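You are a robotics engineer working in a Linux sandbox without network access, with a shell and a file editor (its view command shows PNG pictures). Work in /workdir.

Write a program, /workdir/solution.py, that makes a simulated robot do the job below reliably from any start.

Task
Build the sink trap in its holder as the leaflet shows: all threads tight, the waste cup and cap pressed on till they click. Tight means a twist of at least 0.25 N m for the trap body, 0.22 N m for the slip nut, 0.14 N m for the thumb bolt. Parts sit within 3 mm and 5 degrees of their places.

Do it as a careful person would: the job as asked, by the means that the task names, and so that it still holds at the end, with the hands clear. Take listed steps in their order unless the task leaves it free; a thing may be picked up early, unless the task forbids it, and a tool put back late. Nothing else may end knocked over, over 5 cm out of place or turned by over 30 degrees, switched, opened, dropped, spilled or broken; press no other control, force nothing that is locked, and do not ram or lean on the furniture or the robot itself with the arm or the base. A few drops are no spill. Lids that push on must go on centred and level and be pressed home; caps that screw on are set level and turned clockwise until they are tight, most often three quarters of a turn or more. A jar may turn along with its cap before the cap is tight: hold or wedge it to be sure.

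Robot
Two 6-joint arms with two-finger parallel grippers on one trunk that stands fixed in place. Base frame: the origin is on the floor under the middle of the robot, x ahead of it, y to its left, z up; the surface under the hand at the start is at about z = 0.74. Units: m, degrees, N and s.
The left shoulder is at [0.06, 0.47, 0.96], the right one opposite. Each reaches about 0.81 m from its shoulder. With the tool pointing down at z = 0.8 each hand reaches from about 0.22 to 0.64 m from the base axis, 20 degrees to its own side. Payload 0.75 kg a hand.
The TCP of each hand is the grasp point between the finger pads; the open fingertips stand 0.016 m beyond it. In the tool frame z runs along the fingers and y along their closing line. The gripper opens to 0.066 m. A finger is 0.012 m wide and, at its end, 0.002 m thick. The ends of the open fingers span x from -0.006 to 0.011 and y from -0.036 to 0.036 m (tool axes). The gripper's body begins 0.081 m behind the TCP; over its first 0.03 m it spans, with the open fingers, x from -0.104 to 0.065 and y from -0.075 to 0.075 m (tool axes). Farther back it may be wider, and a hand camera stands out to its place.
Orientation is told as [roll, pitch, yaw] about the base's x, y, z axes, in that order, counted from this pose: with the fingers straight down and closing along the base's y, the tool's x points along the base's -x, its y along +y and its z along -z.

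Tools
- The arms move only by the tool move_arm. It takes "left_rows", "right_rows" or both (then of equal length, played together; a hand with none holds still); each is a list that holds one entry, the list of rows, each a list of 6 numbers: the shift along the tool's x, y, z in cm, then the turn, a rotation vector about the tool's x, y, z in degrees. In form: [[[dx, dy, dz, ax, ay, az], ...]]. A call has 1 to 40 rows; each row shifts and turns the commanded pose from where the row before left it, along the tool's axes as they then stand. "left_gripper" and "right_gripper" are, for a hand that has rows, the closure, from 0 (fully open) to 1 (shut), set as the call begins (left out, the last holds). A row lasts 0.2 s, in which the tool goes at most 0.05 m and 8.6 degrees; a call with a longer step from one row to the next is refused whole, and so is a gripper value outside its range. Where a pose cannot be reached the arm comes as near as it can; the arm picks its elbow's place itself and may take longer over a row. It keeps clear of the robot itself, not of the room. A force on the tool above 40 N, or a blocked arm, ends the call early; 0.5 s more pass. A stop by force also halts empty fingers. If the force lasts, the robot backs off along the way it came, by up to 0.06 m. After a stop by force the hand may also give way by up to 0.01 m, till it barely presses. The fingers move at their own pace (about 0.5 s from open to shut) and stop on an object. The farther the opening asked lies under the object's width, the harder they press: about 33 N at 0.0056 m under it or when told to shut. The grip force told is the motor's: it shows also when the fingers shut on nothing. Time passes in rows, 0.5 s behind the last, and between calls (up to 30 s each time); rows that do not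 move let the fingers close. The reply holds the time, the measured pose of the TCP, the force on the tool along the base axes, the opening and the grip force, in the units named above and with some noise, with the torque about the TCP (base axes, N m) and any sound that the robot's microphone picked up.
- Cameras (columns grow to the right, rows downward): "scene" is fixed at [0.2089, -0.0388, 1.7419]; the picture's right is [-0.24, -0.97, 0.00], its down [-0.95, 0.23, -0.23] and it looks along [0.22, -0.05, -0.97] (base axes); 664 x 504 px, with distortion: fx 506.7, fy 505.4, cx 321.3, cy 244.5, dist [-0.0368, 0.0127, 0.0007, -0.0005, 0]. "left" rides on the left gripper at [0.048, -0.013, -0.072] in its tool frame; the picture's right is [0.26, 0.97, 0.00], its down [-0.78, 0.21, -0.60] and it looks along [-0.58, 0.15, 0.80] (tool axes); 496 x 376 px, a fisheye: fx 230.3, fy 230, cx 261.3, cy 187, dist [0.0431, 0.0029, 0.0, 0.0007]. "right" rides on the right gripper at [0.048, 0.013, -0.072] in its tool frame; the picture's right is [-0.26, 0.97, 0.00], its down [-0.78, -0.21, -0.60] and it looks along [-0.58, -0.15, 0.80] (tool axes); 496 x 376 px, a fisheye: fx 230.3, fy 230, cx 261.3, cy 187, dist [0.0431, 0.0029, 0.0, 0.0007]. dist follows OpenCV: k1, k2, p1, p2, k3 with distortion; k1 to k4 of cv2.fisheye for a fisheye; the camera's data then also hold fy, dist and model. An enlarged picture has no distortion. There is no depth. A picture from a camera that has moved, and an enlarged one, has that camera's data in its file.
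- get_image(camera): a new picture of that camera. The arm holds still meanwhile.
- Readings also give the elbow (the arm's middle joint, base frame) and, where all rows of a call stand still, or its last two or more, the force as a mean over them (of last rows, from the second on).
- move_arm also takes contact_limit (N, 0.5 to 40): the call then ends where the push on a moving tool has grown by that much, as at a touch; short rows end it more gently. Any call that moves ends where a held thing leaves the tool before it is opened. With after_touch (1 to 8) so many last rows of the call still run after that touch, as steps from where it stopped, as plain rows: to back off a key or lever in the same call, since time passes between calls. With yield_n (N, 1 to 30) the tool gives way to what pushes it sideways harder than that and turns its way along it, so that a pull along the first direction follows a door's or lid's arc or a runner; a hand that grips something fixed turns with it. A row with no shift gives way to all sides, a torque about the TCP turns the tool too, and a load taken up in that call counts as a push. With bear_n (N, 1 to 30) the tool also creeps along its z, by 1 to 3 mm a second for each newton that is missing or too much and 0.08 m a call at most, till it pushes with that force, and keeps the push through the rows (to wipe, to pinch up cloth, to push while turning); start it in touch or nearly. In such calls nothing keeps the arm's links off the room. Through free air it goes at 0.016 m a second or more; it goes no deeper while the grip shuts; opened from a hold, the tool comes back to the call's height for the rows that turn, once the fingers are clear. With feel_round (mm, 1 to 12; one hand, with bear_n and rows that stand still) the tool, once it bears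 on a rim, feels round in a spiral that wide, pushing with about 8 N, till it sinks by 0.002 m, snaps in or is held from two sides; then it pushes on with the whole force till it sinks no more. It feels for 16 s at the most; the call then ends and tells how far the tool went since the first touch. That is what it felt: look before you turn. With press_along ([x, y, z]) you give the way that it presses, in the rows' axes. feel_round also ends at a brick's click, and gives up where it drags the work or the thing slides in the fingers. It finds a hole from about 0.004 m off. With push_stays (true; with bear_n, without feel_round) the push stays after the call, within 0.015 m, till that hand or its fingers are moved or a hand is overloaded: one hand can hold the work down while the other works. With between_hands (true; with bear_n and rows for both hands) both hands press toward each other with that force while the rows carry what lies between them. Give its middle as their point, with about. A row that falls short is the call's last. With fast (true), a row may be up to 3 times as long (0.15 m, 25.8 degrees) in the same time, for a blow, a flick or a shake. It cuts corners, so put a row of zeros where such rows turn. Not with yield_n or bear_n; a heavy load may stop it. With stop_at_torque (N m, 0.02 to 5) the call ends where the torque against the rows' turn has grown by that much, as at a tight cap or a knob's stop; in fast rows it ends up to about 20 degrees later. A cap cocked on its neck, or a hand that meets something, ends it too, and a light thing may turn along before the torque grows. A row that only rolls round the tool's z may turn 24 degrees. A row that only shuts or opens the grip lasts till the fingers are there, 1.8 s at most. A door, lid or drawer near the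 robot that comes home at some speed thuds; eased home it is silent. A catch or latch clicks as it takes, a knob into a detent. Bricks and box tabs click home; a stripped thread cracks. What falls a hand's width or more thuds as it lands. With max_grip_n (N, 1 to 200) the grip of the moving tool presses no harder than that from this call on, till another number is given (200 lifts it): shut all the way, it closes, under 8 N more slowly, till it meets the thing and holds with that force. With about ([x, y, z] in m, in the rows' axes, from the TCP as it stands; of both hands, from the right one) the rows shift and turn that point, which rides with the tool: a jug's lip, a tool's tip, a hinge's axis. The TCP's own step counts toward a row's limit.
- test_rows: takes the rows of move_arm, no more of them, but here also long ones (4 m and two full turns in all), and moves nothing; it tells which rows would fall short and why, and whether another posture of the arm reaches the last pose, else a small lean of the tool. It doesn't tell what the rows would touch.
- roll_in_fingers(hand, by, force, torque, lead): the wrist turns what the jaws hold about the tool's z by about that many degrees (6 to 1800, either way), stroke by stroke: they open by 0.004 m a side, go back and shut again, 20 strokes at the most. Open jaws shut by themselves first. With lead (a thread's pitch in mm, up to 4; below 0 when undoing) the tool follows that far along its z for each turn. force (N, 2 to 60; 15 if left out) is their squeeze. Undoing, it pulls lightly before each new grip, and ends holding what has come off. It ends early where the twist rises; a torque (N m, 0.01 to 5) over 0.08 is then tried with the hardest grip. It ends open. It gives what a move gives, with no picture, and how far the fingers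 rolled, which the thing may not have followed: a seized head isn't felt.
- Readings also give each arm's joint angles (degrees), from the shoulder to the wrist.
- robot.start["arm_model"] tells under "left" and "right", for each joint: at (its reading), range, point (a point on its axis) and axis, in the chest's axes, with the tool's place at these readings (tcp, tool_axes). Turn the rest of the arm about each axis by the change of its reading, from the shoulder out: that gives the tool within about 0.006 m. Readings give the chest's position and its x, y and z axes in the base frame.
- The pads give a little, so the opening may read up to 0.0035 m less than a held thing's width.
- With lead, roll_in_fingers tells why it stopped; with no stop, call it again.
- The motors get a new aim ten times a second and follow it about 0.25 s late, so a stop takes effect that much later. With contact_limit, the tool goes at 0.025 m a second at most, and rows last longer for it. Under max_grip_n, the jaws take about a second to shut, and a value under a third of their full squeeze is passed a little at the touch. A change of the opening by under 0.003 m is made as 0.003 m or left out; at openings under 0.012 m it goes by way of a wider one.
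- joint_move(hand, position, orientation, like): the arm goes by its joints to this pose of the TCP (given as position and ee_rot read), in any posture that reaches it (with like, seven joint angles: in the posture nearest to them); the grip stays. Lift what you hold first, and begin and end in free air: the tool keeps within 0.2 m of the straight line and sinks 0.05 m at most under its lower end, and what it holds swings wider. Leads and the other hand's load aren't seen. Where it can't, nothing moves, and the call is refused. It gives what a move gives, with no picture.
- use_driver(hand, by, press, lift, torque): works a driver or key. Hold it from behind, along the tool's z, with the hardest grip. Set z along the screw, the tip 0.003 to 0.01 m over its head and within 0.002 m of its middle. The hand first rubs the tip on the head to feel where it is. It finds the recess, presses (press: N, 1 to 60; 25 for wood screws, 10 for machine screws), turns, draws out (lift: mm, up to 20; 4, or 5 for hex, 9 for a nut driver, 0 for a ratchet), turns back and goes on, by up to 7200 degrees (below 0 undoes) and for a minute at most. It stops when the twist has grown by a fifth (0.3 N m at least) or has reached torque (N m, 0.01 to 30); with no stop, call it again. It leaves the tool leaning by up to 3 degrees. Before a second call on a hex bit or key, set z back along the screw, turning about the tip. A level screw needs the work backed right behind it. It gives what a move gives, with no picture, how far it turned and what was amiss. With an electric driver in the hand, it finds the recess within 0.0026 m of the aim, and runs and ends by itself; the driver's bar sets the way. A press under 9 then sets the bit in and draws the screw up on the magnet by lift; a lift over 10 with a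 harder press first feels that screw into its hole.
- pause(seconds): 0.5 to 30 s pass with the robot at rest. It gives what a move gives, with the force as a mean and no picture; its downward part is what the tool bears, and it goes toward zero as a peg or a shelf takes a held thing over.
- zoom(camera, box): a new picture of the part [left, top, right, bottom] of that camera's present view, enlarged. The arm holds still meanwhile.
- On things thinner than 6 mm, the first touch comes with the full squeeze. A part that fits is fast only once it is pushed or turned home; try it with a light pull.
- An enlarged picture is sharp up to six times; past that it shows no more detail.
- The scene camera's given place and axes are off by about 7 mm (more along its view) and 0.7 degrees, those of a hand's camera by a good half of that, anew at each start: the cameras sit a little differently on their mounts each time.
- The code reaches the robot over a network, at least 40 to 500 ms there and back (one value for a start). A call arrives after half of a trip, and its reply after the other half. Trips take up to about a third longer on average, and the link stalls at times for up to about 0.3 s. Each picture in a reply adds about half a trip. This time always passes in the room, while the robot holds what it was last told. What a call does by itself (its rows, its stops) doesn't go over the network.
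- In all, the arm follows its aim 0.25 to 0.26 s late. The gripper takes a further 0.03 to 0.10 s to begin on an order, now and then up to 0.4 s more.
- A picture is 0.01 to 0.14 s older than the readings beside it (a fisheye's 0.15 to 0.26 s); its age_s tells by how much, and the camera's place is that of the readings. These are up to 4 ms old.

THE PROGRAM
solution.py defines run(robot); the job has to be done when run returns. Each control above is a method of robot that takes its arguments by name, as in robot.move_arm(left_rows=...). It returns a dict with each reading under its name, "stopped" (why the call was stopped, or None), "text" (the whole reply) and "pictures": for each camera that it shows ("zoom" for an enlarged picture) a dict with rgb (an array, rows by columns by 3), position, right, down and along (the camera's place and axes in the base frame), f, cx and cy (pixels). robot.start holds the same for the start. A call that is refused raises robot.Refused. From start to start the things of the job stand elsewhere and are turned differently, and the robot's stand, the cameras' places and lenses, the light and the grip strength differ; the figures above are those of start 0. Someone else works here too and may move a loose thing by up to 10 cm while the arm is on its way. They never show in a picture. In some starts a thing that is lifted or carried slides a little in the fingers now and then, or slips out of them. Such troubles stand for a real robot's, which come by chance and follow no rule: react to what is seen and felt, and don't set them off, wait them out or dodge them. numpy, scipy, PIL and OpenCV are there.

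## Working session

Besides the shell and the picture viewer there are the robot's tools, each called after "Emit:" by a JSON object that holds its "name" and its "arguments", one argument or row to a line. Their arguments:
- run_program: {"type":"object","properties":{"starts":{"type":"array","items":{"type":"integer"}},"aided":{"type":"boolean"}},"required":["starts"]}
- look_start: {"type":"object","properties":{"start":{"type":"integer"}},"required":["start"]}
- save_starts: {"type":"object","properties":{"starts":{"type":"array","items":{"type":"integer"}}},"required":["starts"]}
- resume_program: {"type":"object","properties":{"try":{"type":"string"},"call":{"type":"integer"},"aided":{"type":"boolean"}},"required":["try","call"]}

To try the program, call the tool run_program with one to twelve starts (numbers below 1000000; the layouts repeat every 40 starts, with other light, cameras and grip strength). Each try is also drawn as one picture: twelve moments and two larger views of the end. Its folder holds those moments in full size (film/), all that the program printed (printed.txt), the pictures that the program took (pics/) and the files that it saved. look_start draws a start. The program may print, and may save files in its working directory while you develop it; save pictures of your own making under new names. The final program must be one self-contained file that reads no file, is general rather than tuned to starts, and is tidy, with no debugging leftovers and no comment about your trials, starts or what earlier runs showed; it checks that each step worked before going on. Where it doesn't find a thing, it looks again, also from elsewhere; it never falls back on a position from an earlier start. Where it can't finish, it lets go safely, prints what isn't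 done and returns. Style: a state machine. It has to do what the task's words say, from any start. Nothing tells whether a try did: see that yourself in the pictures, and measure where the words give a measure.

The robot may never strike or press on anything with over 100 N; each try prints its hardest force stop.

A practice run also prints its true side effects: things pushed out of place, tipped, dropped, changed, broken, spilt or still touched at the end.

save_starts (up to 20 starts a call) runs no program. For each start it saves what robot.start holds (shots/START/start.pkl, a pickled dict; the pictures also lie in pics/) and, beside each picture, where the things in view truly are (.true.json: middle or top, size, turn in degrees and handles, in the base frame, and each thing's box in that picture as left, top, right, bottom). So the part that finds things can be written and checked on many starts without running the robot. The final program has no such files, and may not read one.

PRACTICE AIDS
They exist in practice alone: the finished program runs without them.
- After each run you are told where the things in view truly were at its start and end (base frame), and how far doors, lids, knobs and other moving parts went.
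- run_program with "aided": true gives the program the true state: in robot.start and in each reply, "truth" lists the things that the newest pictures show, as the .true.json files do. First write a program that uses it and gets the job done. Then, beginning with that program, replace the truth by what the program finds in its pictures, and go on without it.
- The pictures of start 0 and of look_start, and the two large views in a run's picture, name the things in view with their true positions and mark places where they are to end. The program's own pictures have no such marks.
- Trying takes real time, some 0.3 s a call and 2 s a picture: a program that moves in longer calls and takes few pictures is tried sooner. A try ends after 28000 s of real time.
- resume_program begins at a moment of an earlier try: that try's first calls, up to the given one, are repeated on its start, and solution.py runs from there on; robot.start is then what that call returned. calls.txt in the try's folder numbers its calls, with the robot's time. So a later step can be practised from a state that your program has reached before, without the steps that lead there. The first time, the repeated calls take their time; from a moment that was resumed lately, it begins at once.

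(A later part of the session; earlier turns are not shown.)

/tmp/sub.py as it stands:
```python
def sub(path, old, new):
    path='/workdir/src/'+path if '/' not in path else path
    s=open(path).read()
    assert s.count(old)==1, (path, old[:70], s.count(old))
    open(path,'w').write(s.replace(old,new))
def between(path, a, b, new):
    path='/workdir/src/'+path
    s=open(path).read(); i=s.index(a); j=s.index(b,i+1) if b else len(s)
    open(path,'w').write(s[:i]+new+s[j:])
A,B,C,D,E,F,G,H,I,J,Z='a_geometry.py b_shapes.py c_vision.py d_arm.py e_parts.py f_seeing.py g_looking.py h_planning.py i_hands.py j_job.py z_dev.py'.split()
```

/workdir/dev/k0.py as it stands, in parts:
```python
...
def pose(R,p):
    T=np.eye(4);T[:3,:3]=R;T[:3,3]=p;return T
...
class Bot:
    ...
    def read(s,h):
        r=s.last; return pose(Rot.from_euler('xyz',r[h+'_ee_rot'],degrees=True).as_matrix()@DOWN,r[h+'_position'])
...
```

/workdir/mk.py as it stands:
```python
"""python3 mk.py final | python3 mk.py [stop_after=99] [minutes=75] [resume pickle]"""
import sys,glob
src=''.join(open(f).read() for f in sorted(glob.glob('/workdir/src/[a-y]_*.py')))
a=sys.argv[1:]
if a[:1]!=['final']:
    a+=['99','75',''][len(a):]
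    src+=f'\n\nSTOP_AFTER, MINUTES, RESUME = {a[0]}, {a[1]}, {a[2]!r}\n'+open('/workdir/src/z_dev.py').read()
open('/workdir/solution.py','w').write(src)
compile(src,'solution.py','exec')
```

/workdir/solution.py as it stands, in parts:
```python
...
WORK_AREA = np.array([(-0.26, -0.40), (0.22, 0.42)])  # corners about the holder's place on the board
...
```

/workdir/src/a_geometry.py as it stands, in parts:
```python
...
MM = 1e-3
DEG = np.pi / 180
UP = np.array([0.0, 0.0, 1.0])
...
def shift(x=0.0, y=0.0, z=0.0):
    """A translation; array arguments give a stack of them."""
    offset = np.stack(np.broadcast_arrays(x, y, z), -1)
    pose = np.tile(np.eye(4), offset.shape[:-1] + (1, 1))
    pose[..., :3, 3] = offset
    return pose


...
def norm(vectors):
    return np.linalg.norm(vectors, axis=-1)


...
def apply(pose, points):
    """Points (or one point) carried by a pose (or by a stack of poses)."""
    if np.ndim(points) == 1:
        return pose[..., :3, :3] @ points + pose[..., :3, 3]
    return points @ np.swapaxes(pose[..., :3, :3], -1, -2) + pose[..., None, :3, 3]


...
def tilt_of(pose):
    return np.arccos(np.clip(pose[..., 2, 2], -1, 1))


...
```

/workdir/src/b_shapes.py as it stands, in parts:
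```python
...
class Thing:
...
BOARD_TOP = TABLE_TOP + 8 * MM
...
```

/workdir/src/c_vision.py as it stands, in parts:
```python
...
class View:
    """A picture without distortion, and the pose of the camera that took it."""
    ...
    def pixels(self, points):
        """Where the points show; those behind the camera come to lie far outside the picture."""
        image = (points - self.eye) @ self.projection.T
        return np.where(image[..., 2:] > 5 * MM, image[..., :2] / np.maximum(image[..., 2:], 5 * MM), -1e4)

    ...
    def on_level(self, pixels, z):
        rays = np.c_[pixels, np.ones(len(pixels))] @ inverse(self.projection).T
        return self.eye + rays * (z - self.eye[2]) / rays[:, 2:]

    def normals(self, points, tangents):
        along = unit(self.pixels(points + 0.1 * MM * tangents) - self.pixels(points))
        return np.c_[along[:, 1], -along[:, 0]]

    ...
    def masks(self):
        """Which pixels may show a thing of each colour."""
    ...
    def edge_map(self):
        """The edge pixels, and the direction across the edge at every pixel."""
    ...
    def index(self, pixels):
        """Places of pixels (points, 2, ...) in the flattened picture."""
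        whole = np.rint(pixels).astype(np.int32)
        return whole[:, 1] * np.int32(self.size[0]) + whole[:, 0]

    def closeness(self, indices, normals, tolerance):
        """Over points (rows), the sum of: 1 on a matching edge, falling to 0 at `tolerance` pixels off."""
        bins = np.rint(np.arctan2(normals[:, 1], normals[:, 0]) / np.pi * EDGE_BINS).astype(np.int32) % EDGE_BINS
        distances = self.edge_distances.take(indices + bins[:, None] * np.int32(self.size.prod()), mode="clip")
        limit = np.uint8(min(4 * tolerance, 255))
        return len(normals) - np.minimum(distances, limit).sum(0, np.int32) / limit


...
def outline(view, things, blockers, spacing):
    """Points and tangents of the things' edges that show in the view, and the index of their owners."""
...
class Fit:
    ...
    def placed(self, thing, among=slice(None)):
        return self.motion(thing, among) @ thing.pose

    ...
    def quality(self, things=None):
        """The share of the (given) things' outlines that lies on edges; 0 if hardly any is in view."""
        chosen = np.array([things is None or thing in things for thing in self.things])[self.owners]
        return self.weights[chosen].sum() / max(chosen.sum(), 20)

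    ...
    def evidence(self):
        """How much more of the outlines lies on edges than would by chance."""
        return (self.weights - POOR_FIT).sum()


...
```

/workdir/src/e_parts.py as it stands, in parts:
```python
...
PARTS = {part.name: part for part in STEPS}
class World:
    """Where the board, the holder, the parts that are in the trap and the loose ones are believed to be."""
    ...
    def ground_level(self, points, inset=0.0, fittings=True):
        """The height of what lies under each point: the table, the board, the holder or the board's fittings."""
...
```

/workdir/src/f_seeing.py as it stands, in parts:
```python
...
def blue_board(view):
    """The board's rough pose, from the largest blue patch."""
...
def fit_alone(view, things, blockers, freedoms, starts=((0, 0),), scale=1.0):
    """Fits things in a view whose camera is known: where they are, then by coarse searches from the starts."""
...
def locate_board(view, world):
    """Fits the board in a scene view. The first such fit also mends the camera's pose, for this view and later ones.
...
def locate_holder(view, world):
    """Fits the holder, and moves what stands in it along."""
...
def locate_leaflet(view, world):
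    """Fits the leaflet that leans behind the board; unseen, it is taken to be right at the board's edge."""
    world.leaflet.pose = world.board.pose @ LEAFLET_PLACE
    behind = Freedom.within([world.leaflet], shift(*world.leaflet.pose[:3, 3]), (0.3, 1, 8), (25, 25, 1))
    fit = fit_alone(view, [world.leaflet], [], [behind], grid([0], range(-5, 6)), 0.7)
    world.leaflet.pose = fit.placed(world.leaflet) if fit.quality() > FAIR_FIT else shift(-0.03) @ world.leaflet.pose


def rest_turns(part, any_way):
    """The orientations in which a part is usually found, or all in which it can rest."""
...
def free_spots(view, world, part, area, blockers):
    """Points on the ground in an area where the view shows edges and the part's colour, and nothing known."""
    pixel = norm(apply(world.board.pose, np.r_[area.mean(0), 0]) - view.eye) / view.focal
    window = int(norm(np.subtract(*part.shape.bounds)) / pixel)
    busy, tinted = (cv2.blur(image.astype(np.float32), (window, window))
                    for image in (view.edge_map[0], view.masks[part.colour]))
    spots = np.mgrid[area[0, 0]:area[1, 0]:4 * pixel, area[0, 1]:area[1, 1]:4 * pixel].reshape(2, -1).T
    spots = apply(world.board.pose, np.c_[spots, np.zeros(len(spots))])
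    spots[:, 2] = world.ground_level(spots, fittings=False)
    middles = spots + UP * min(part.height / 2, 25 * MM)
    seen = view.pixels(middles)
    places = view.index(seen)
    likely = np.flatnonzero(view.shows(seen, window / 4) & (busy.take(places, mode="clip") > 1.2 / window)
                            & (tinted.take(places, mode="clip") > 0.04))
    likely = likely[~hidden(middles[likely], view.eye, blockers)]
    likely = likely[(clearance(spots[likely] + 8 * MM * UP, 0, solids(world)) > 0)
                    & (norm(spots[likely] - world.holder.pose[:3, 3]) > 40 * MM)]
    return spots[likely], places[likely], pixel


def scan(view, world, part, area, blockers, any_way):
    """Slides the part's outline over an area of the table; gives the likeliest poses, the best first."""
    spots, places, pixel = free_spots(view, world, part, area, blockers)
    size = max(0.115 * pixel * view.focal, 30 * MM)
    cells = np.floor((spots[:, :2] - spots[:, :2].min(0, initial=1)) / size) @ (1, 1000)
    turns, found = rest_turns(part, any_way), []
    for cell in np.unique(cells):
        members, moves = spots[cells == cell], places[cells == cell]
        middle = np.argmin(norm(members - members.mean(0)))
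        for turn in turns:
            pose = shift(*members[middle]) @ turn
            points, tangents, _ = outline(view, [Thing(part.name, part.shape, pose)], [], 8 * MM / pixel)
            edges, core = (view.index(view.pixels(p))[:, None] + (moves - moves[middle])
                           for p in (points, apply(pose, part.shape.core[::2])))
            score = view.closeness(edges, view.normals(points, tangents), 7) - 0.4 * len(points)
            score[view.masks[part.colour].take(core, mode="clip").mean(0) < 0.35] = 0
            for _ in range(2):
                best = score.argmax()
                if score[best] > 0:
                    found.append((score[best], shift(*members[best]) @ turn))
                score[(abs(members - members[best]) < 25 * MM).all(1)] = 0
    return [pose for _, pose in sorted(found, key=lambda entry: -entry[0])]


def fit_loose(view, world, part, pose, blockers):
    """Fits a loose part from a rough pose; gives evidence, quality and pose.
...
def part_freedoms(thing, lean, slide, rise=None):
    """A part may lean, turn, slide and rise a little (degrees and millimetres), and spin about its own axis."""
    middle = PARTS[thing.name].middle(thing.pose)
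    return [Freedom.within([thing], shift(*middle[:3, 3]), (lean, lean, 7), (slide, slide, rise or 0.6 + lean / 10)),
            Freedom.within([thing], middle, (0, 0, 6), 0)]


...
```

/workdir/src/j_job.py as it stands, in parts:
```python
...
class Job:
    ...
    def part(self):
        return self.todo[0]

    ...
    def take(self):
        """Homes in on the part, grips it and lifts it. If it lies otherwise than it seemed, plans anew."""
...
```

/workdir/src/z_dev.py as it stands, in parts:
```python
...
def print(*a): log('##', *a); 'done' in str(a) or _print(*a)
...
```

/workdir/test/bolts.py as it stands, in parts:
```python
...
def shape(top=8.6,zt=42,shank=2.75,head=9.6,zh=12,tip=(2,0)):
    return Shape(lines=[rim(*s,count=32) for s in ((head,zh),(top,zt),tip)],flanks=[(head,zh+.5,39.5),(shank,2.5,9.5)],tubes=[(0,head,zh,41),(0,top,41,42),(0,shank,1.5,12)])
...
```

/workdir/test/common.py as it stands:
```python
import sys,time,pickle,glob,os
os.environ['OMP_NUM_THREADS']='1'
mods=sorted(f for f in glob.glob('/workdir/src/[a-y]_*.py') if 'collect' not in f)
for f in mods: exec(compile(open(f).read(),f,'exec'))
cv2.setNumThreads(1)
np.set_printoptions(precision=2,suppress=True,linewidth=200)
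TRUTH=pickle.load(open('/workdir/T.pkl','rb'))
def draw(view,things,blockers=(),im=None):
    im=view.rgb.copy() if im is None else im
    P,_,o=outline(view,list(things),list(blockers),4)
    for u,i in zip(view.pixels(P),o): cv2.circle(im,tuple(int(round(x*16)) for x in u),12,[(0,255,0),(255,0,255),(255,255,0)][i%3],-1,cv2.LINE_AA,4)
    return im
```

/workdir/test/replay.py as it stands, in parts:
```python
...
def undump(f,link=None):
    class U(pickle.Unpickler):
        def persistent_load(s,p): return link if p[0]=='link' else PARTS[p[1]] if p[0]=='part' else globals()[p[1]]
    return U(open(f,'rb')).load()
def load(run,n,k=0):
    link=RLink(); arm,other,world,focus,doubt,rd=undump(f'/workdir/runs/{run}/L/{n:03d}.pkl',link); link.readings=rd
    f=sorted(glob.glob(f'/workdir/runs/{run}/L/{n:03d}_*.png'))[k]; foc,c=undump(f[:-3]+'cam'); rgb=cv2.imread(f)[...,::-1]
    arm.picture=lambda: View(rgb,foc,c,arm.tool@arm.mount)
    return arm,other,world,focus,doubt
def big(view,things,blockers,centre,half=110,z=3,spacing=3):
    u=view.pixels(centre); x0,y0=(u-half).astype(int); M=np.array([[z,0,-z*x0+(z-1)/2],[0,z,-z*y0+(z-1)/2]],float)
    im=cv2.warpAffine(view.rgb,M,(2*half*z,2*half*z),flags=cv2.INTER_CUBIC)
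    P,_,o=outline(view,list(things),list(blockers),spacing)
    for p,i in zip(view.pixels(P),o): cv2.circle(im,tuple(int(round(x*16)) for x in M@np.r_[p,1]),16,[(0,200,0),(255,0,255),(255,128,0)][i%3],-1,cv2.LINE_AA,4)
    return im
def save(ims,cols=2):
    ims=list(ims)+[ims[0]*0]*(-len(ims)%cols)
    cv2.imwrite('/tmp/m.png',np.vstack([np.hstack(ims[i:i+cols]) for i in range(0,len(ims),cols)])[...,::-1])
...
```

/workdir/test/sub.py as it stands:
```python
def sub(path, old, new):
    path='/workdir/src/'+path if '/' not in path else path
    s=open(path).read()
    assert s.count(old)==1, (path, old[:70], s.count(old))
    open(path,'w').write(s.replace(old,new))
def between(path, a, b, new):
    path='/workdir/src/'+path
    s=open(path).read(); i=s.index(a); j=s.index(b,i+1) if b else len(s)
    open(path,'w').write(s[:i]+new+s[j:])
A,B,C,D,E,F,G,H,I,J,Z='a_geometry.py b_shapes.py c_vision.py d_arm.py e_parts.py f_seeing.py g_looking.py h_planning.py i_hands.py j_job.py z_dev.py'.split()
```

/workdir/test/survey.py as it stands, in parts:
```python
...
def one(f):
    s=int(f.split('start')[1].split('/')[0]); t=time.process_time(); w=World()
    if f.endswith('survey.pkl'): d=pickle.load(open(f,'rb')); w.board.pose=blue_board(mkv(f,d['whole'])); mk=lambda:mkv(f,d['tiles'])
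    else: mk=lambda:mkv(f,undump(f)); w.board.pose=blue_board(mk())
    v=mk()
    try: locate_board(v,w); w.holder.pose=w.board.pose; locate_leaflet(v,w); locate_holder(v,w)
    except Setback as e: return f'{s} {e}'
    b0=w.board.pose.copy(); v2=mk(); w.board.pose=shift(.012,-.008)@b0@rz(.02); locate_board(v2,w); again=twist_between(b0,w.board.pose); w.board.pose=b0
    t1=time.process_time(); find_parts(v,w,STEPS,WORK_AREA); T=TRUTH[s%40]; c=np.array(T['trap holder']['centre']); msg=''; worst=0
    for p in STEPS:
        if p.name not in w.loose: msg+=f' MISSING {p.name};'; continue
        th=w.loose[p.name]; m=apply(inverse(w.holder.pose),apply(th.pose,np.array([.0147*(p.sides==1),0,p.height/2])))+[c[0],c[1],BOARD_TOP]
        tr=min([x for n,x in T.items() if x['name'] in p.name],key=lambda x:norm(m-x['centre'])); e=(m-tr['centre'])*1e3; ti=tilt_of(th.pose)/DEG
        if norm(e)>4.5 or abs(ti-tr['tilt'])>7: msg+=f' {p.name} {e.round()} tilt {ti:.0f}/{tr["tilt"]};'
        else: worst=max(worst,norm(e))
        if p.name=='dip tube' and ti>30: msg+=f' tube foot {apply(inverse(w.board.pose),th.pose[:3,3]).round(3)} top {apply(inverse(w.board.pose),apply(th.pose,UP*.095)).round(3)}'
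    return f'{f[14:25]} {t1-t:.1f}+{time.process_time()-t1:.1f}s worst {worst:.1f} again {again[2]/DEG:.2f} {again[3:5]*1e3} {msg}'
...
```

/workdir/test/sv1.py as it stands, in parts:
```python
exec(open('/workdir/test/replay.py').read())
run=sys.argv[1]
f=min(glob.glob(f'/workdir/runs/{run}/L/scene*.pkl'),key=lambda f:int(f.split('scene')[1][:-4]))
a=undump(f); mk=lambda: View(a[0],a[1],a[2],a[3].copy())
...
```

View /tmp/m.png

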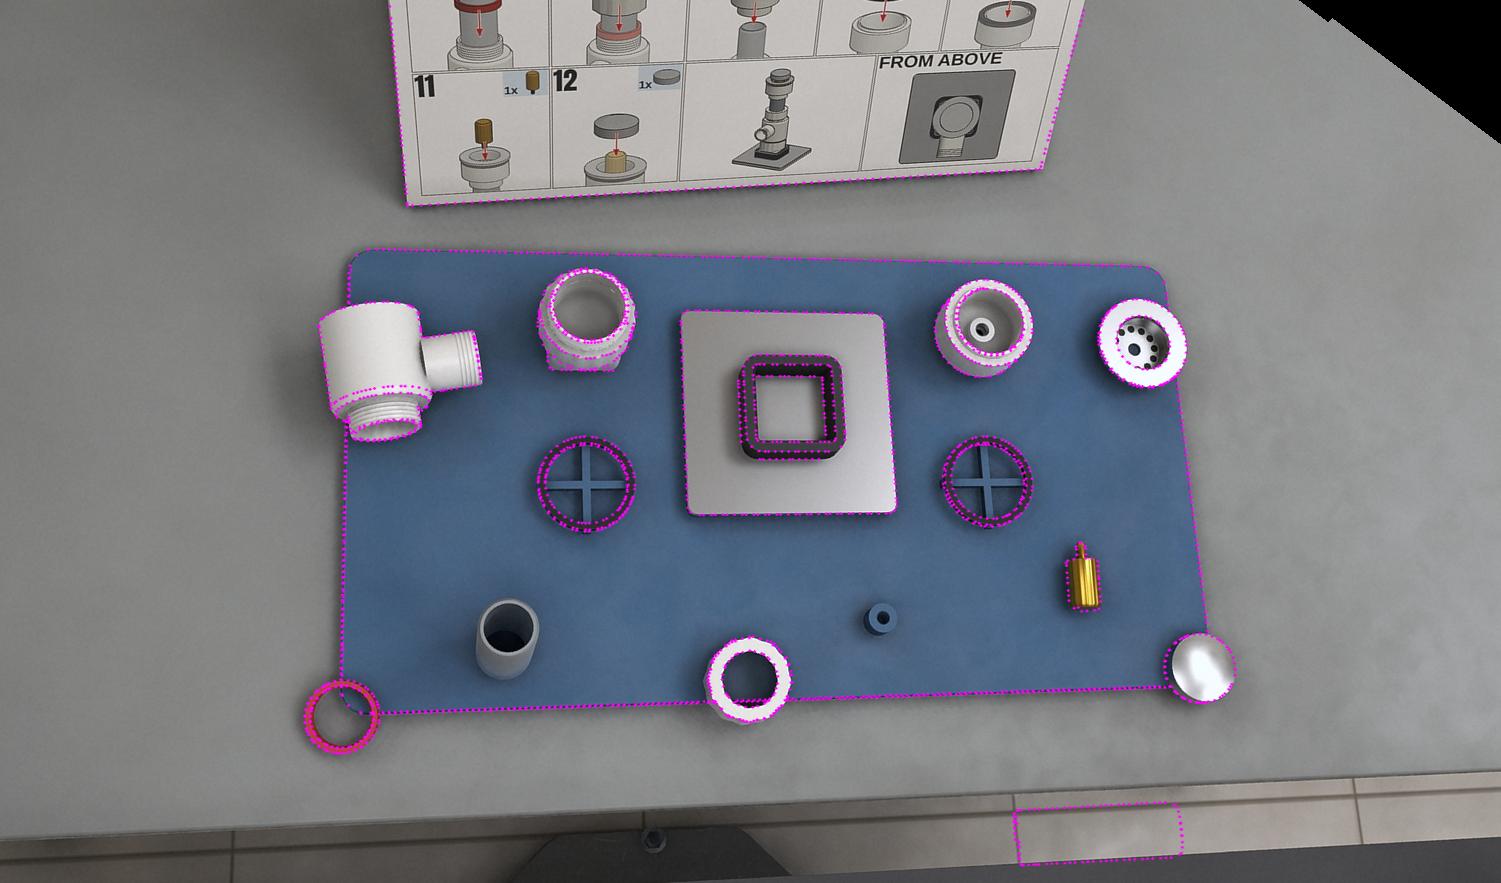

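```bash
cd /workdir && sed -n '/^DIP_TUBE/,/^RED_WASHER/p' src/b_shapes.py; sed -n '/^class Shape/,/^class Balls/p' src/b_shapes.py; cat > test/sv2.py <<'E'
exec(open('/workdir/test/replay.py').read())
run='039_start12'
f=min(glob.glob(f'/workdir/runs/{run}/L/scene*.pkl'),key=lambda f:int(f.split('scene')[1][:-4]))
a=undump(f); mk=lambda: View(a[0],a[1],a[2],a[3].copy())
w=World(); w.board.pose=blue_board(mk()); v=mk(); locate_board(v,w); w.holder.pose=w.board.pose; locate_leaflet(v,w); locate_holder(v,w)
p=PARTS['dip tube']; pose=shift(*v.on_level(np.array([[503,653]]),BOARD_TOP)[0]); print(pose[:3,3])
bl=[w.leaflet,w.holder]
r=fit_loose(v,w,p,pose,bl); print(r[:2],r[2][:3,3],tilt_of(r[2])/DEG)
th=Thing('dip tube',p.shape,pose); ft=fit_alone(v,[th],bl,part_freedoms(th,.7,2.5)); print(ft.quality(),ft.evidence()); th.pose=ft.placed(th)
core=apply(th.pose,p.shape.core); print(v.masks['pale'].take(v.index(v.pixels(core))).mean(), len(core))
for k,ps in enumerate(scan(v,w,p,WORK_AREA,bl,False)[:30]): print(k,ps[:3,3].round(3),round(tilt_of(ps)/DEG))
im=big(v,[th],[],th.pose[:3,3]+.04*UP,half=80)
u=v.pixels(th.pose[:3,3]+.04*UP).astype(int); m=v.masks['pale'][u[1]-80:u[1]+80,u[0]-80:u[0]+80]
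save([im,np.dstack([cv2.resize(m.astype(np.uint8)*255,(480,480),interpolation=0)]*3)])
E
python3 test/sv2.py
```

```text
DIP_TUBE = Shape(
    lines=rims((12.8, 0), (14.4, 0), (14.4, 95), (12.8, 95)),
    soft_lines=rims((15.85, 1.5), (15.85, 93.5)),
    flanks=[(15.9, 2.5, 92.5)],
    tubes=[(12.8, 15.85, 1.5, 93.5), (12.8, 14.4, 0, 95)])
RED_WASHER = Shape(lines=rims((17.2, 0), (17.2, 7), (20, 0), (20, 7)), tubes=[(17.2, 20, 0, 7)])
class Shape:
    """A rigid model in millimetres: the edges that show in a picture and the solids behind them.

    lines: (points, tangents) of sharp edges; soft_lines: of those that show only against the background;
    flanks: (radius, z0, z1) of round walls seen in profile; tubes: (bore, radius, z0, z1);
    boxes: (x0, x1, y0, y1, z0, z1); hulls: planes; kids: (pose, Shape).
    """

    def __init__(self, lines=(), soft_lines=(), flanks=(), tubes=(), boxes=(), hulls=(), kids=()):
        self.soft_lines = [(points * MM, tangents) for points, tangents in soft_lines]
        self.points = np.vstack([np.zeros((0, 3))] + [points for points, _ in lines]) * MM
        self.tangents = np.vstack([np.zeros((0, 3))] + [tangents for _, tangents in lines])
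        self.labels = np.repeat(np.arange(len(lines)), [len(points) for points, _ in lines])
        self.flanks = np.reshape(flanks, (-1, 3)) * MM
        self.tubes = np.reshape(tubes, (-1, 4)) * MM
        self.boxes = np.reshape(boxes, (-1, 3, 2)) * MM
        self.hulls = [planes * (1, 1, 1, MM) for planes in hulls]
        self.hulls += [np.c_[np.r_[-np.eye(3), np.eye(3)], np.r_[-box[:, 0], box[:, 1]]] for box in self.boxes]
        self.kids = kids

    @cached_property
    def skin(self):
        """Points all over the round solids."""
        rings = [rim(radius, z, count=36)[0] for _, radius, z0, z1 in self.tubes
                 for z in np.linspace(z0, z1, 2 + int((z1 - z0) / (6 * MM)))]
        return np.vstack(rings + [apply(pose, kid.skin) for pose, kid in self.kids])

    @cached_property
    def core(self):
        """A few points within the walls: wherever they show in a picture, the part's colour does."""
        return np.vstack([rim((bore + radius) / 2, (z0 + z1) / 2, count=12)[0] for bore, radius, z0, z1 in self.tubes])

    @cached_property
    def bounds(self):
        corners = np.vstack([self.skin if len(self.tubes) else np.zeros((0, 3)), *self.boxes.transpose(0, 2, 1)])
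        return corners.min(0), corners.max(0)

    @cached_property
    def filled(self):
        """The shape without its bores, and a little larger."""
        return Shape(tubes=self.tubes * (0, 1, 1, 1) / MM + (0, 2, -2, 2),
                     kids=[(pose, kid.filled) for pose, kid in self.kids])

    def edges(self, eye):
        """Points, tangents and line labels of all the edges, for a camera at `eye`."""
        points, tangents, labels = [self.points], [self.tangents], [self.labels]
        for radius, z0, z1 in self.flanks:
            heights = np.linspace(z0, z1, max(3, round((z1 - z0) / (1.5 * MM))))
            for side in (1, -1):
                angle = np.arctan2(eye[1], eye[0]) + side * np.arccos(radius / max(radius, norm(eye[:2])))
                points.append(np.outer(heights, UP) + (radius * np.cos(angle), radius * np.sin(angle), 0))
                tangents.append(np.tile(UP, (len(heights), 1)))
                labels.append(np.full(len(heights), 20 + len(labels)))
        for line, along in self.soft_lines:
            clear = ~self.hides(line, 2 * line - eye)
            points.append(line[clear])
            tangents.append(along[clear])
            labels.append(np.full(clear.sum(), 20 + len(labels)))
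        for pose, kid in self.kids:
            kid_points, kid_tangents, kid_labels = kid.edges(apply(inverse(pose), eye))
            points.append(apply(pose, kid_points))
            tangents.append(kid_tangents @ pose[:3, :3].T)
            labels.append(kid_labels + 40)
        return np.vstack(points), np.vstack(tangents), np.concatenate(labels)

    def hides(self, points, eye, inset=0.25 * MM):
        """Which of the points lie behind a solid, seen from `eye`."""
        rays = eye - points + 1e-9
        bore, radius, z0, z1 = self.tubes.T[:, :, None]
        ends = np.sort([(z0 + inset - points[:, 2]) / rays[:, 2], (z1 - inset - points[:, 2]) / rays[:, 2]], 0)
        enter, leave = np.maximum(ends[0], 0), np.minimum(ends[1], 1)
        a, b, c = ((u[:, :2] * v[:, :2]).sum(1) for u, v in ((rays, rays), (rays, points), (points, points)))
        nearest, first, last = ((a * t + 2 * b) * t + c for t in (np.clip(-b / a, enter, leave), enter, leave))
        hidden = ((enter < leave) & (nearest < (radius - inset) ** 2)
                  & (np.maximum(first, last) > (bore + inset) ** 2)).any(0)
        for planes in self.hulls:
            slope = planes[:, :3] @ rays.T + 1e-12
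            cross = (planes[:, 3:] - inset - planes[:, :3] @ points.T) / slope
            hidden |= np.where(slope < 0, cross, 0).max(0, initial=0) < np.where(slope > 0, cross, 1).min(0, initial=1)
        for pose, kid in self.kids:
            hidden |= kid.hides(apply(inverse(pose), points), apply(inverse(pose), eye), inset)
        return hidden

    def distance(self, points):
        """Signed distance of the points from the solids."""
        x, y, z = points.T
        radial = np.hypot(x, y)
        gaps = [(np.maximum(radial - radius, bore - radial), np.maximum(z0 - z, z - z1))
                for bore, radius, z0, z1 in self.tubes]
        gaps += [[np.maximum(low - v, v - high) for v, (low, high) in zip((x, y, z), box)] for box in self.boxes]
        distances = [np.sqrt((np.maximum(gap, 0) ** 2).sum(0)) + np.minimum(np.max(gap, 0), 0) for gap in gaps]
        return np.min(distances + [kid.distance(apply(inverse(pose), points)) for pose, kid in self.kids], 0)


@dataclass(eq=False)
class Thing:
    name: str
    shape: Shape
    pose: np.ndarray


def rims(*sizes):
    return [rim(*size) for size in sizes]


TABLE_TOP = 0.74
BOARD_TOP = TABLE_TOP + 8 * MM
BOARD_OUTLINE = (-175, 105, -265, 265)  # about the holder's place on it
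RING_STANDS = ((-45, 125), (-45, -125))
BOARD = Shape(
    lines=[frame_line(*BOARD_OUTLINE, 15, z, 150) for z in (0, -7)],
    boxes=[(-174, 104, -264, 264, -8, 0)])
BOARD_FITTINGS = Shape(boxes=[(x - dx, x + dx, y - dy, y + dy, 0, 7.5)
                              for x, y in RING_STANDS for dx, dy in ((31, 3), (3, 31))])
BOLT_POST = Shape(tubes=[(0, 8, 0, 14)])
BOLT_POST_PLACE = shift(-129 * MM, -50 * MM)
HOLDER = Shape(
    lines=[square(65, 6, 9.8, 50), square(30.5, 10, 28.1, 20), square(30.5, 10, 9.8, 20),
           square(24.5, 3, 28.1, 16), square(22.7, 1, 9.8, 16)],
    boxes=[(-64.5, 64.5, -64.5, 64.5, 0, 9.8), (22.7, 30.5, -28, 28, 9.8, 26), (-30.5, -22.7, -28, 28, 9.8, 26),
           (-28, 28, 22.7, 30.5, 9.8, 26), (-28, 28, -30.5, -22.7, 9.8, 26)])
ROBOT_STAND = Shape(boxes=[(-300, 200, -700, 700, 600, 830), (-50, 170, 380, 560, 830, 1010),
                           (-50, 170, -560, -380, 830, 1010)])
LEAFLET = Shape(lines=[frame_line(0, 297, -210, 210, 0.5, 0, 80)], boxes=[(0, 297, -210, 210, -12, -1)])
LEAFLET_PLACE = shift(145 * MM, 0, -7 * MM) @ ry(-63 * DEG)

SEDIMENT_CUP = Shape(
    lines=rims((21, 56), (22.65, 56), (28, 22.2, 0.5), (28, 44, 0.5)) + [square(21.3, 4, 0, 12)],
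    flanks=[(24, 45.5, 53.5), (28.35, 23, 42.5)],
    tubes=[(21, 27.5, 22.2, 44), (21, 24, 44, 55), (21, 22.65, 55, 56), (0, 21, 0, 22.2)],
    boxes=[(-21.3, 21.3, -19.3, 19.3, 0, 22.2), (-19.3, 19.3, -21.3, 21.3, 0, 22.2)])
SEALING_RING = Shape(lines=rims((24.5, 0), (24.5, 3.8), (28.5, 0), (28.5, 3.8)), tubes=[(24.5, 28.5, 0, 3.8)])
OUTLET = Shape(lines=rims((15.7, 57.8), (12.7, 57.8)), flanks=[(15.95, 30.5, 55.5)], tubes=[(12.7, 15.7, 26, 57.8)])
TRAP_BODY = Shape(
    lines=rims((28.4, 0.8), (25.3, 0), (28.4, 51.8), (26.5, 55.2), (19.7, 68.7), (17.4, 68.7)),
    flanks=[(28.35, 1.5, 51), (19.7, 57.5, 66.5)],
    tubes=[(25.3, 28.4, 0, 51.8), (16.4, 26.5, 51.7, 55.2), (17.4, 19.7, 55, 68.7)],
    kids=[(shift(z=33.5 * MM) @ ry(np.pi / 2), OUTLET)])
DIP_TUBE = Shape(
    lines=rims((12.8, 0), (14.4, 0), (14.4, 95), (12.8, 95)),
    soft_lines=rims((15.85, 1.5), (15.85, 93.5)),
    flanks=[(15.9, 2.5, 92.5)],
    tubes=[(12.8, 15.85, 1.5, 93.5), (12.8, 14.4, 0, 95)])
RED_WASHER = Shape(lines=rims((17.2, 0), (17.2, 7), (20, 0), (20, 7)), tubes=[(17.2, 20, 0, 7)])
SLIP_NUT = Shape(
    lines=rims((24.1, 0, 0.5), (24.1, 20, 0.5), (16.1, 20, 0.25), (20.5, 0)),
    flanks=[(24.45, 1.5, 18.5)],
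    tubes=[(20.5, 23.6, 0, 20), (16.35, 21, 17, 20)])
WASTE_CUP = Shape(
    lines=rims((19.8, 0), (28.5, 15.2), (28.4, 38), (22.2, 40), (21.2, 41)),
    flanks=[(19.8, 1.5, 12.5), (28.5, 15.5, 36.5)],
    tubes=[(16, 19.8, 0, 15.2), (21.2, 28.5, 15.2, 38), (21.2, 22.2, 38, 41), (0, 22, 15, 18)])
STRAINER = Shape(
    lines=rims((30, 17), (18.3, 17), (30, 15), (19, 0)),
    flanks=[(19, 1.5, 13.5)],
    tubes=[(18.3, 30, 15, 17), (18.3, 19, 0, 15), (0, 19, 0, 2)])
THUMB_BOLT = Shape(
    lines=[rim(*size, count=32) for size in ((9.6, 12), (8.6, 42), (2, 0))],
    flanks=[(9.6, 12.5, 39.5), (2.75, 2.5, 9.5)],
    tubes=[(0, 9.6, 12, 41), (0, 8.6, 41, 42), (0, 2.75, 1.5, 12)])
WASTE_CAP = Shape(
    lines=rims((21, 0), (21, 11.2)),
    flanks=[(21, 1.5, 8.5)],
    tubes=[(0, 21, 0, 11.2), (0, 15, 11.2, 12.5), (0, 6, 12.5, 13.8)])

FINGER_FACES = convex_faces([
    (-1, 0, 16), (8, 0, 16), (-1, 3, 16), (8, 3, 16), (-24.5, 6.5, -48), (31.5, 6.5, -48), (-7, 13.4, -12),
    (14.3, 13.4, -12), (-14, 27, -40), (21, 27, -40), (-20, 7, -81), (27, 7, -81), (-18, 26, -81), (25, 26, -81)])


def gripper_shape(width):
    finger = FINGER_FACES + np.outer(FINGER_FACES[:, 1] * width / 2 / MM + 1, (0, 0, 0, 1))
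    return Shape(hulls=[finger, finger * (1, -1, 1, 1)], boxes=[(-22, 24, -75, 75, -115, -81)])


# Balls (x, y, z, radius) that stand in for the hand when paths are checked.
FINGER_BALLS = np.array([
    (-1, 0.5, 16, 0), (8, 0.5, 16, 0), (-1, 3, 16, 0), (8, 3, 16, 0), (-1, 4.5, 5, 3.5), (8, 4.5, 5, 3.5),
    (-3.5, 7.5, -7, 5.5), (11, 7.5, -7, 5.5), (-7, 12, -23, 8.5), (14, 12, -23, 8.5),
    (-11, 18, -43, 13), (18, 18, -43, 13), (-8, 19, -66, 15), (15, 19, -66, 15)]) * MM
PALM_BALLS = np.array(
    [(x, y, -97, 26) for x in (-8, 10) for y in (-58, -20, 20, 58)]
    + [(x, y, z, 26) for x in (-88, -52) for y in (-10, 10) for z in (-96, -124)]
    + [(50, y, z, 22) for y in (-16, 16) for z in (-78, -102)]
    + [(0, 0, z, 46) for z in (-140, -175, -210)]) * MM
LINK_RADIUS = 50 * MM


def hand_balls(width):
    finger = FINGER_BALLS + (0, width / 2, 0, 0)
    return np.vstack([finger, finger * (1, -1, 1, 1), PALM_BALLS])


def link_balls(side, joints):
    """Centres of the balls along the forearm and the upper arm."""
    frames = link_frames(side, joints)
    along = np.linspace(0.15, 1, 6)[:, None]
    return np.concatenate([apply(frames[2], (1 - along) * (FOREARM, 0, 0)),
                           apply(frames[1], along[4:] * (ELBOW_OFFSET, 0, UPPER_ARM))], -2)


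class Balls:
[0.31 0.16 0.75]
(np.float64(87.65513952206268), np.float64(0.859622904198039)) [0.31 0.16 0.75] 0.08498786847937284
0.850826759751179 91.65129703446573
1.0 24
0 [0.28 0.24 0.74] 0
1 [ 0.4  -0.07  0.8 ] 106
2 [ 0.2  -0.23  0.78] 106
3 [0.46 0.19 0.75] 0
4 [ 0.2  -0.23  0.76] 90
5 [0.29 0.03 0.75] 0
6 [ 0.41 -0.04  0.77] 90
7 [0.39 0.04 0.77] 78
8 [0.49 0.11 0.75] 0
9 [ 0.2  -0.24  0.76] 90
10 [0.61 0.13 0.76] 78
11 [ 0.2  -0.14  0.76] 90
12 [0.52 0.09 0.76] 78
13 [ 0.2  -0.46  0.78] 106
14 [0.61 0.09 0.78] 106
15 [0.48 0.17 0.79] 106
16 [ 0.62 -0.11  0.74] 0
17 [0.46 0.21 0.79] 106
18 [0.58 0.1  0.76] 90
19 [0.38 0.04 0.77] 78
20 [0.56 0.09 0.78] 106
21 [ 0.2  -0.24  0.78] 106
22 [0.39 0.03 0.77] 90
23 [ 0.41 -0.07  0.77] 90
24 [0.58 0.17 0.74] 0
25 [ 0.5  -0.04  0.77] 90
26 [0.5  0.09 0.76] 78
27 [0.62 0.12 0.76] 90
28 [0.48 0.17 0.79] 106
29 [0.49 0.17 0.76] 90
```

View /tmp/m.png

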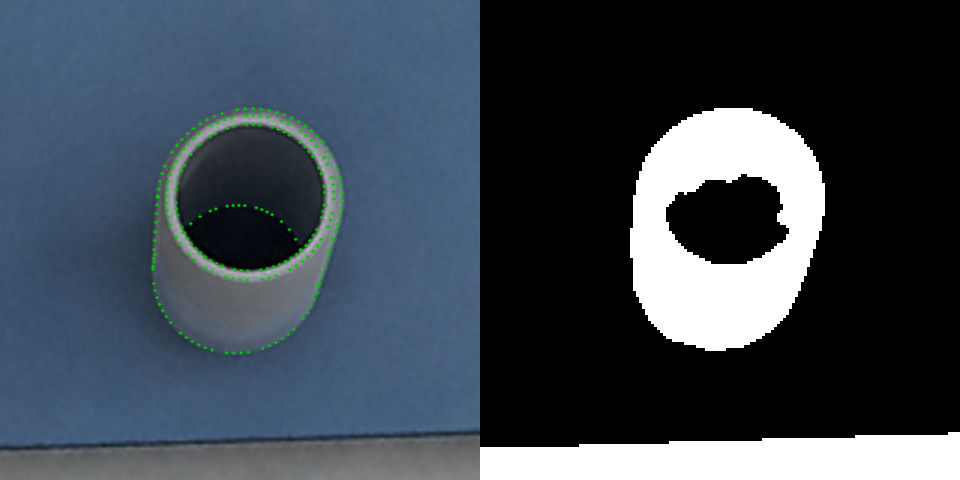

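```bash
cd /workdir && cat >> test/sv2.py <<'E'
spots,places,pixel=free_spots(v,w,p,WORK_AREA,bl)
d=norm(spots-th.pose[:3,3]); print('nearest spot',d.min()*1e3,len(spots),pixel*1e3, 0.115*pixel*v.focal)
pts,tg,_=outline(v,[th],[],8*MM/pixel); print('true score',v.closeness(v.index(v.pixels(pts))[:,None],v.normals(pts,tg),7)-.4*len(pts),len(pts))
window=int(norm(np.subtract(*p.shape.bounds))/pixel); u=v.pixels(th.pose[:3,3]+.025*UP).astype(int)
print(window,[cv2.blur(im.astype(np.float32),(window,window))[u[1],u[0]] for im in (v.edge_map[0],v.masks['pale'])],1.2/window)
E
python3 test/sv2.py | tail -3
```

```text
nearest spot 0.7783252211717482 44206 0.6191046843746327 0.11457515241016379
true score [33.97] 64
169 [np.float32(0.048177585), np.float32(0.23941739)] 0.007100591715976331
```

```bash
cd /workdir && cat > /tmp/e.py <<'E'
exec(open('/workdir/test/sub.py').read())
sub(F,'''    return spots[likely], places[likely], pixel
''','''    return spots[likely], pixel
''')
sub(F,'''    spots[:, 2] = world.ground_level(spots, fittings=False)
    middles''','''    spots = spots[spots[:, 0] > TABLE_FRONT]
    spots[:, 2] = world.ground_level(spots, fittings=False)
    middles''')
sub(F,'''    spots, places, pixel = free_spots(view, world, part, area, blockers)
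''','''    spots, pixel = free_spots(view, world, part, area, blockers)
''')
sub(F,'''    turns, found = rest_turns(part, any_way), []
    for cell in np.unique(cells):
        members, moves = spots[cells == cell], places[cells == cell]
        middle = np.argmin(norm(members - members.mean(0)))
''','''    turns, layer, found = rest_turns(part, any_way), 20 * MM, []
    for cell in np.unique(cells):
        members = spots[cells == cell]
        middle = np.argmin(norm(members - members.mean(0)))
        moves = np.array([view.index(view.pixels(members + (k + 0.5) * layer * UP)) for k in range(6)])
        moves -= moves[:, middle, None]
''')
sub(F,'''            edges, core = (view.index(view.pixels(p))[:, None] + (moves - moves[middle])
''','''            edges, core = (view.index(view.pixels(p))[:, None] + moves[((p[:, 2] - members[middle, 2]) / layer).astype(int)]
''')
sub(B,'''TABLE_TOP = 0.74
''','''TABLE_TOP, TABLE_FRONT = 0.74, 0.22
''')
sub(F,'''            edges, core = (view.index(view.pixels(p))[:, None] + moves[((p[:, 2] - members[middle, 2]) / layer).astype(int)]
                           for p in (points, apply(pose, part.shape.core[::2])))
''','''            edges, core = (view.index(view.pixels(p))[:, None] + moves[((p - members[middle]) @ UP / layer).astype(int)]
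                           for p in (points, apply(pose, part.shape.core[::2])))
''')
E
python3 /tmp/e.py; sed -i 's/spots,places,pixel=/spots,pixel=/' test/sv2.py; python3 test/sv2.py | sed -n 5,10p; python3 - <<'E'
import pickle
T=pickle.load(open('/workdir/T.pkl','rb'))
print(sorted(round(x['centre'][0],3) for t in (T.values() if isinstance(T,dict) else T) for x in t.values())[:10])
E
(python3 test/survey.py > /tmp/survey_all.txt 2>&1 &) ; sleep 560; cat /tmp/survey_all.txt | cut -c1-200
```

```text
0 [0.31 0.16 0.75] 0
1 [0.31 0.15 0.75] 0
2 [0.27 0.24 0.74] 0
3 [0.28 0.03 0.75] 0
4 [0.46 0.19 0.75] 0
5 [0.46 0.21 0.76] 90
[0.255, 0.267, 0.271, 0.271, 0.271, 0.277, 0.277, 0.278, 0.281, 0.282]
030_start0/ 4.1+22.2s worst 2.2 again 0.00 [ 0. -0.]  red washer [-0. -0.  3.] tilt 8/0;
030_start7/ 4.1+28.0s worst 1.0 again -0.00 [ 0.02 -0.01] 
031_start41 3.3+20.3s worst 1.6 again 0.00 [-0.05  0.19]  red washer [-1. -0.  1.] tilt 9/0;
031_start42 3.2+22.0s worst 1.1 again 0.00 [-0.  0.]  red washer [-0.  0.  3.] tilt 7/0;
031_start43 3.4+24.5s worst 1.3 again 0.00 [-0.  0.]  red washer [-1. -0.  5.] tilt 14/15; slip nut [-2. -0.  2.] tilt 1/14;
031_start45 3.5+26.9s worst 1.4 again 0.00 [0.01 0.  ]  slip nut [-2. -0.  3.] tilt 0/12;
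031_start46 3.5+23.7s worst 2.0 again -0.00 [-0.  0.] 
031_start48 3.3+22.0s worst 1.4 again 0.00 [-0.   -0.01]  upper sealing ring [ -0. 250.   0.] tilt 0/0; MISSING waste cap;
031_start49 3.2+22.3s worst 1.6 again -0.00 [ 0.02 -0.05] 
031_start50 3.4+22.3s worst 1.6 again 0.00 [-0.01 -0.04]  red washer [-1. -2.  6.] tilt 22/15;
031_start58 4.1+28.2s worst 1.7 again 0.00 [-0.    0.01]  tube foot [-0.1   0.29  0.01] top [-0.1   0.38  0.01]
031_start61 3.6+19.1s worst 2.5 again -0.00 [-0.01 -0.  ] 
031_start62 4.3+30.1s worst 2.3 again 0.01 [-0.15  0.08] 
031_start71 3.5+23.7s worst 2.3 again -0.00 [-0. -0.] 
036_start1/ 3.2+38.5s worst 2.7 again -0.00 [0.   0.01] 
036_start10 3.3+18.3s worst 2.1 again 0.00 [-0. -0.] 
036_start14 3.3+21.8s worst 1.0 again 0.00 [ 0.   -0.02]  tube foot [-0.15  0.28  0.01] top [-0.15  0.38  0.01] waste cap [-0. -2.  6.] tilt 8/16;
036_start18 3.1+40.6s worst 3.4 again 0.00 [ 0. -0.]  tube foot [-0.1   0.29  0.01] top [-0.1   0.38  0.01]
036_start19 3.0+20.4s worst 2.6 again 0.00 [ 0. -0.]  tube foot [-0.12  0.29  0.01] top [-0.12  0.38  0.01] red washer [-1.  0.  3.] tilt 0/14;
036_start2/ 3.1+21.6s worst 1.0 again -0.01 [-0.03  0.05]  red washer [0. 0. 2.] tilt 7/0; waste cap [-1.  1.  5.] tilt 16/17;
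036_start21 4.1+29.8s worst 1.0 again 0.00 [ 0. -0.] 
036_start25 3.2+21.7s worst 0.8 again 0.00 [ 0.01 -0.04]  tube foot [-0.02  0.28  0.01] top [-0.02  0.38  0.01]
036_start27 3.3+24.6s worst 1.4 again 0.00 [-0.    0.01] 
036_start31 4.0+32.0s worst 3.8 again -0.00 [0.   0.03] 
036_start36 3.9+25.2s worst 1.6 again -0.00 [-0.01  0.01] 
036_start6/ 3.3+22.4s worst 1.2 again -0.00 [ 0.01 -0.02]  red washer [-1.  0.  4.] tilt 10/18;
039_start12 3.2+22.5s worst 4.3 again 0.00 [ 0.01 -0.03] 
039_start16 3.2+19.1s worst 2.7 again -0.00 [ 0.   -0.03] 
039_start20 3.1+20.9s worst 2.6 again -0.00 [ 0.01 -0.03] 
039_start21 3.4+21.7s worst 1.3 again -0.00 [0.01 0.  ]  red washer [-1. -1.  6.] tilt 19/18;
039_start22 3.6+50.2s worst 1.2 again -0.00 [-0. -0.] 
039_start22 3.1+37.0s worst 1.5 again 0.00 [0.01 0.02]  trap body [ -3. -13.   6.] tilt 68/113; tube foot [-0.02  0.28  0.01] top [-0.02  0.38  0.01]
039_start23 3.1+29.8s worst 3.0 again -0.00 [-0.02 -0.02]  red washer [0. 0. 1.] tilt 12/0; thumb bolt [-0.  0.  1.] tilt 90/114;
039_start24 3.8+39.9s worst 4.0 again -0.01 [ 0.01 -0.01]  waste cap [-0.  0.  1.] tilt 0/23;
039_start28 3.3+17.5s worst 2.5 again -0.00 [ 0.01 -0.01] 
039_start29 3.1+22.3s worst 2.5 again -0.00 [ 0.   -0.01] 
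039_start7/ 3.0+27.5s worst 1.0 again 0.00 [0.   0.01] 
```

```bash
cd /workdir && python3 mk.py final && python3 test/lint.py; python3 mk.py 99 105
```

```text
unused local moments in gravity_torques
unused local z in distance
unused local radial in distance
unused local strength in edge_map
unused local things in quality
unused local but in obstacles
unused local but in axis
unused local part in take_from_trap
unused local area in find_parts
unused local blockers in find_parts
unused local any_way in find_parts
unused local view in best_rival
unused local blockers in best_rival
unused local cheapest in put_down
unused local height in put_down
unused local pose in holding
unused local costs in sweep
unused local aimed in viewpoint
unused local elsewhere in unplaced
unused globals []
unused methods []
unknown attrs []
```

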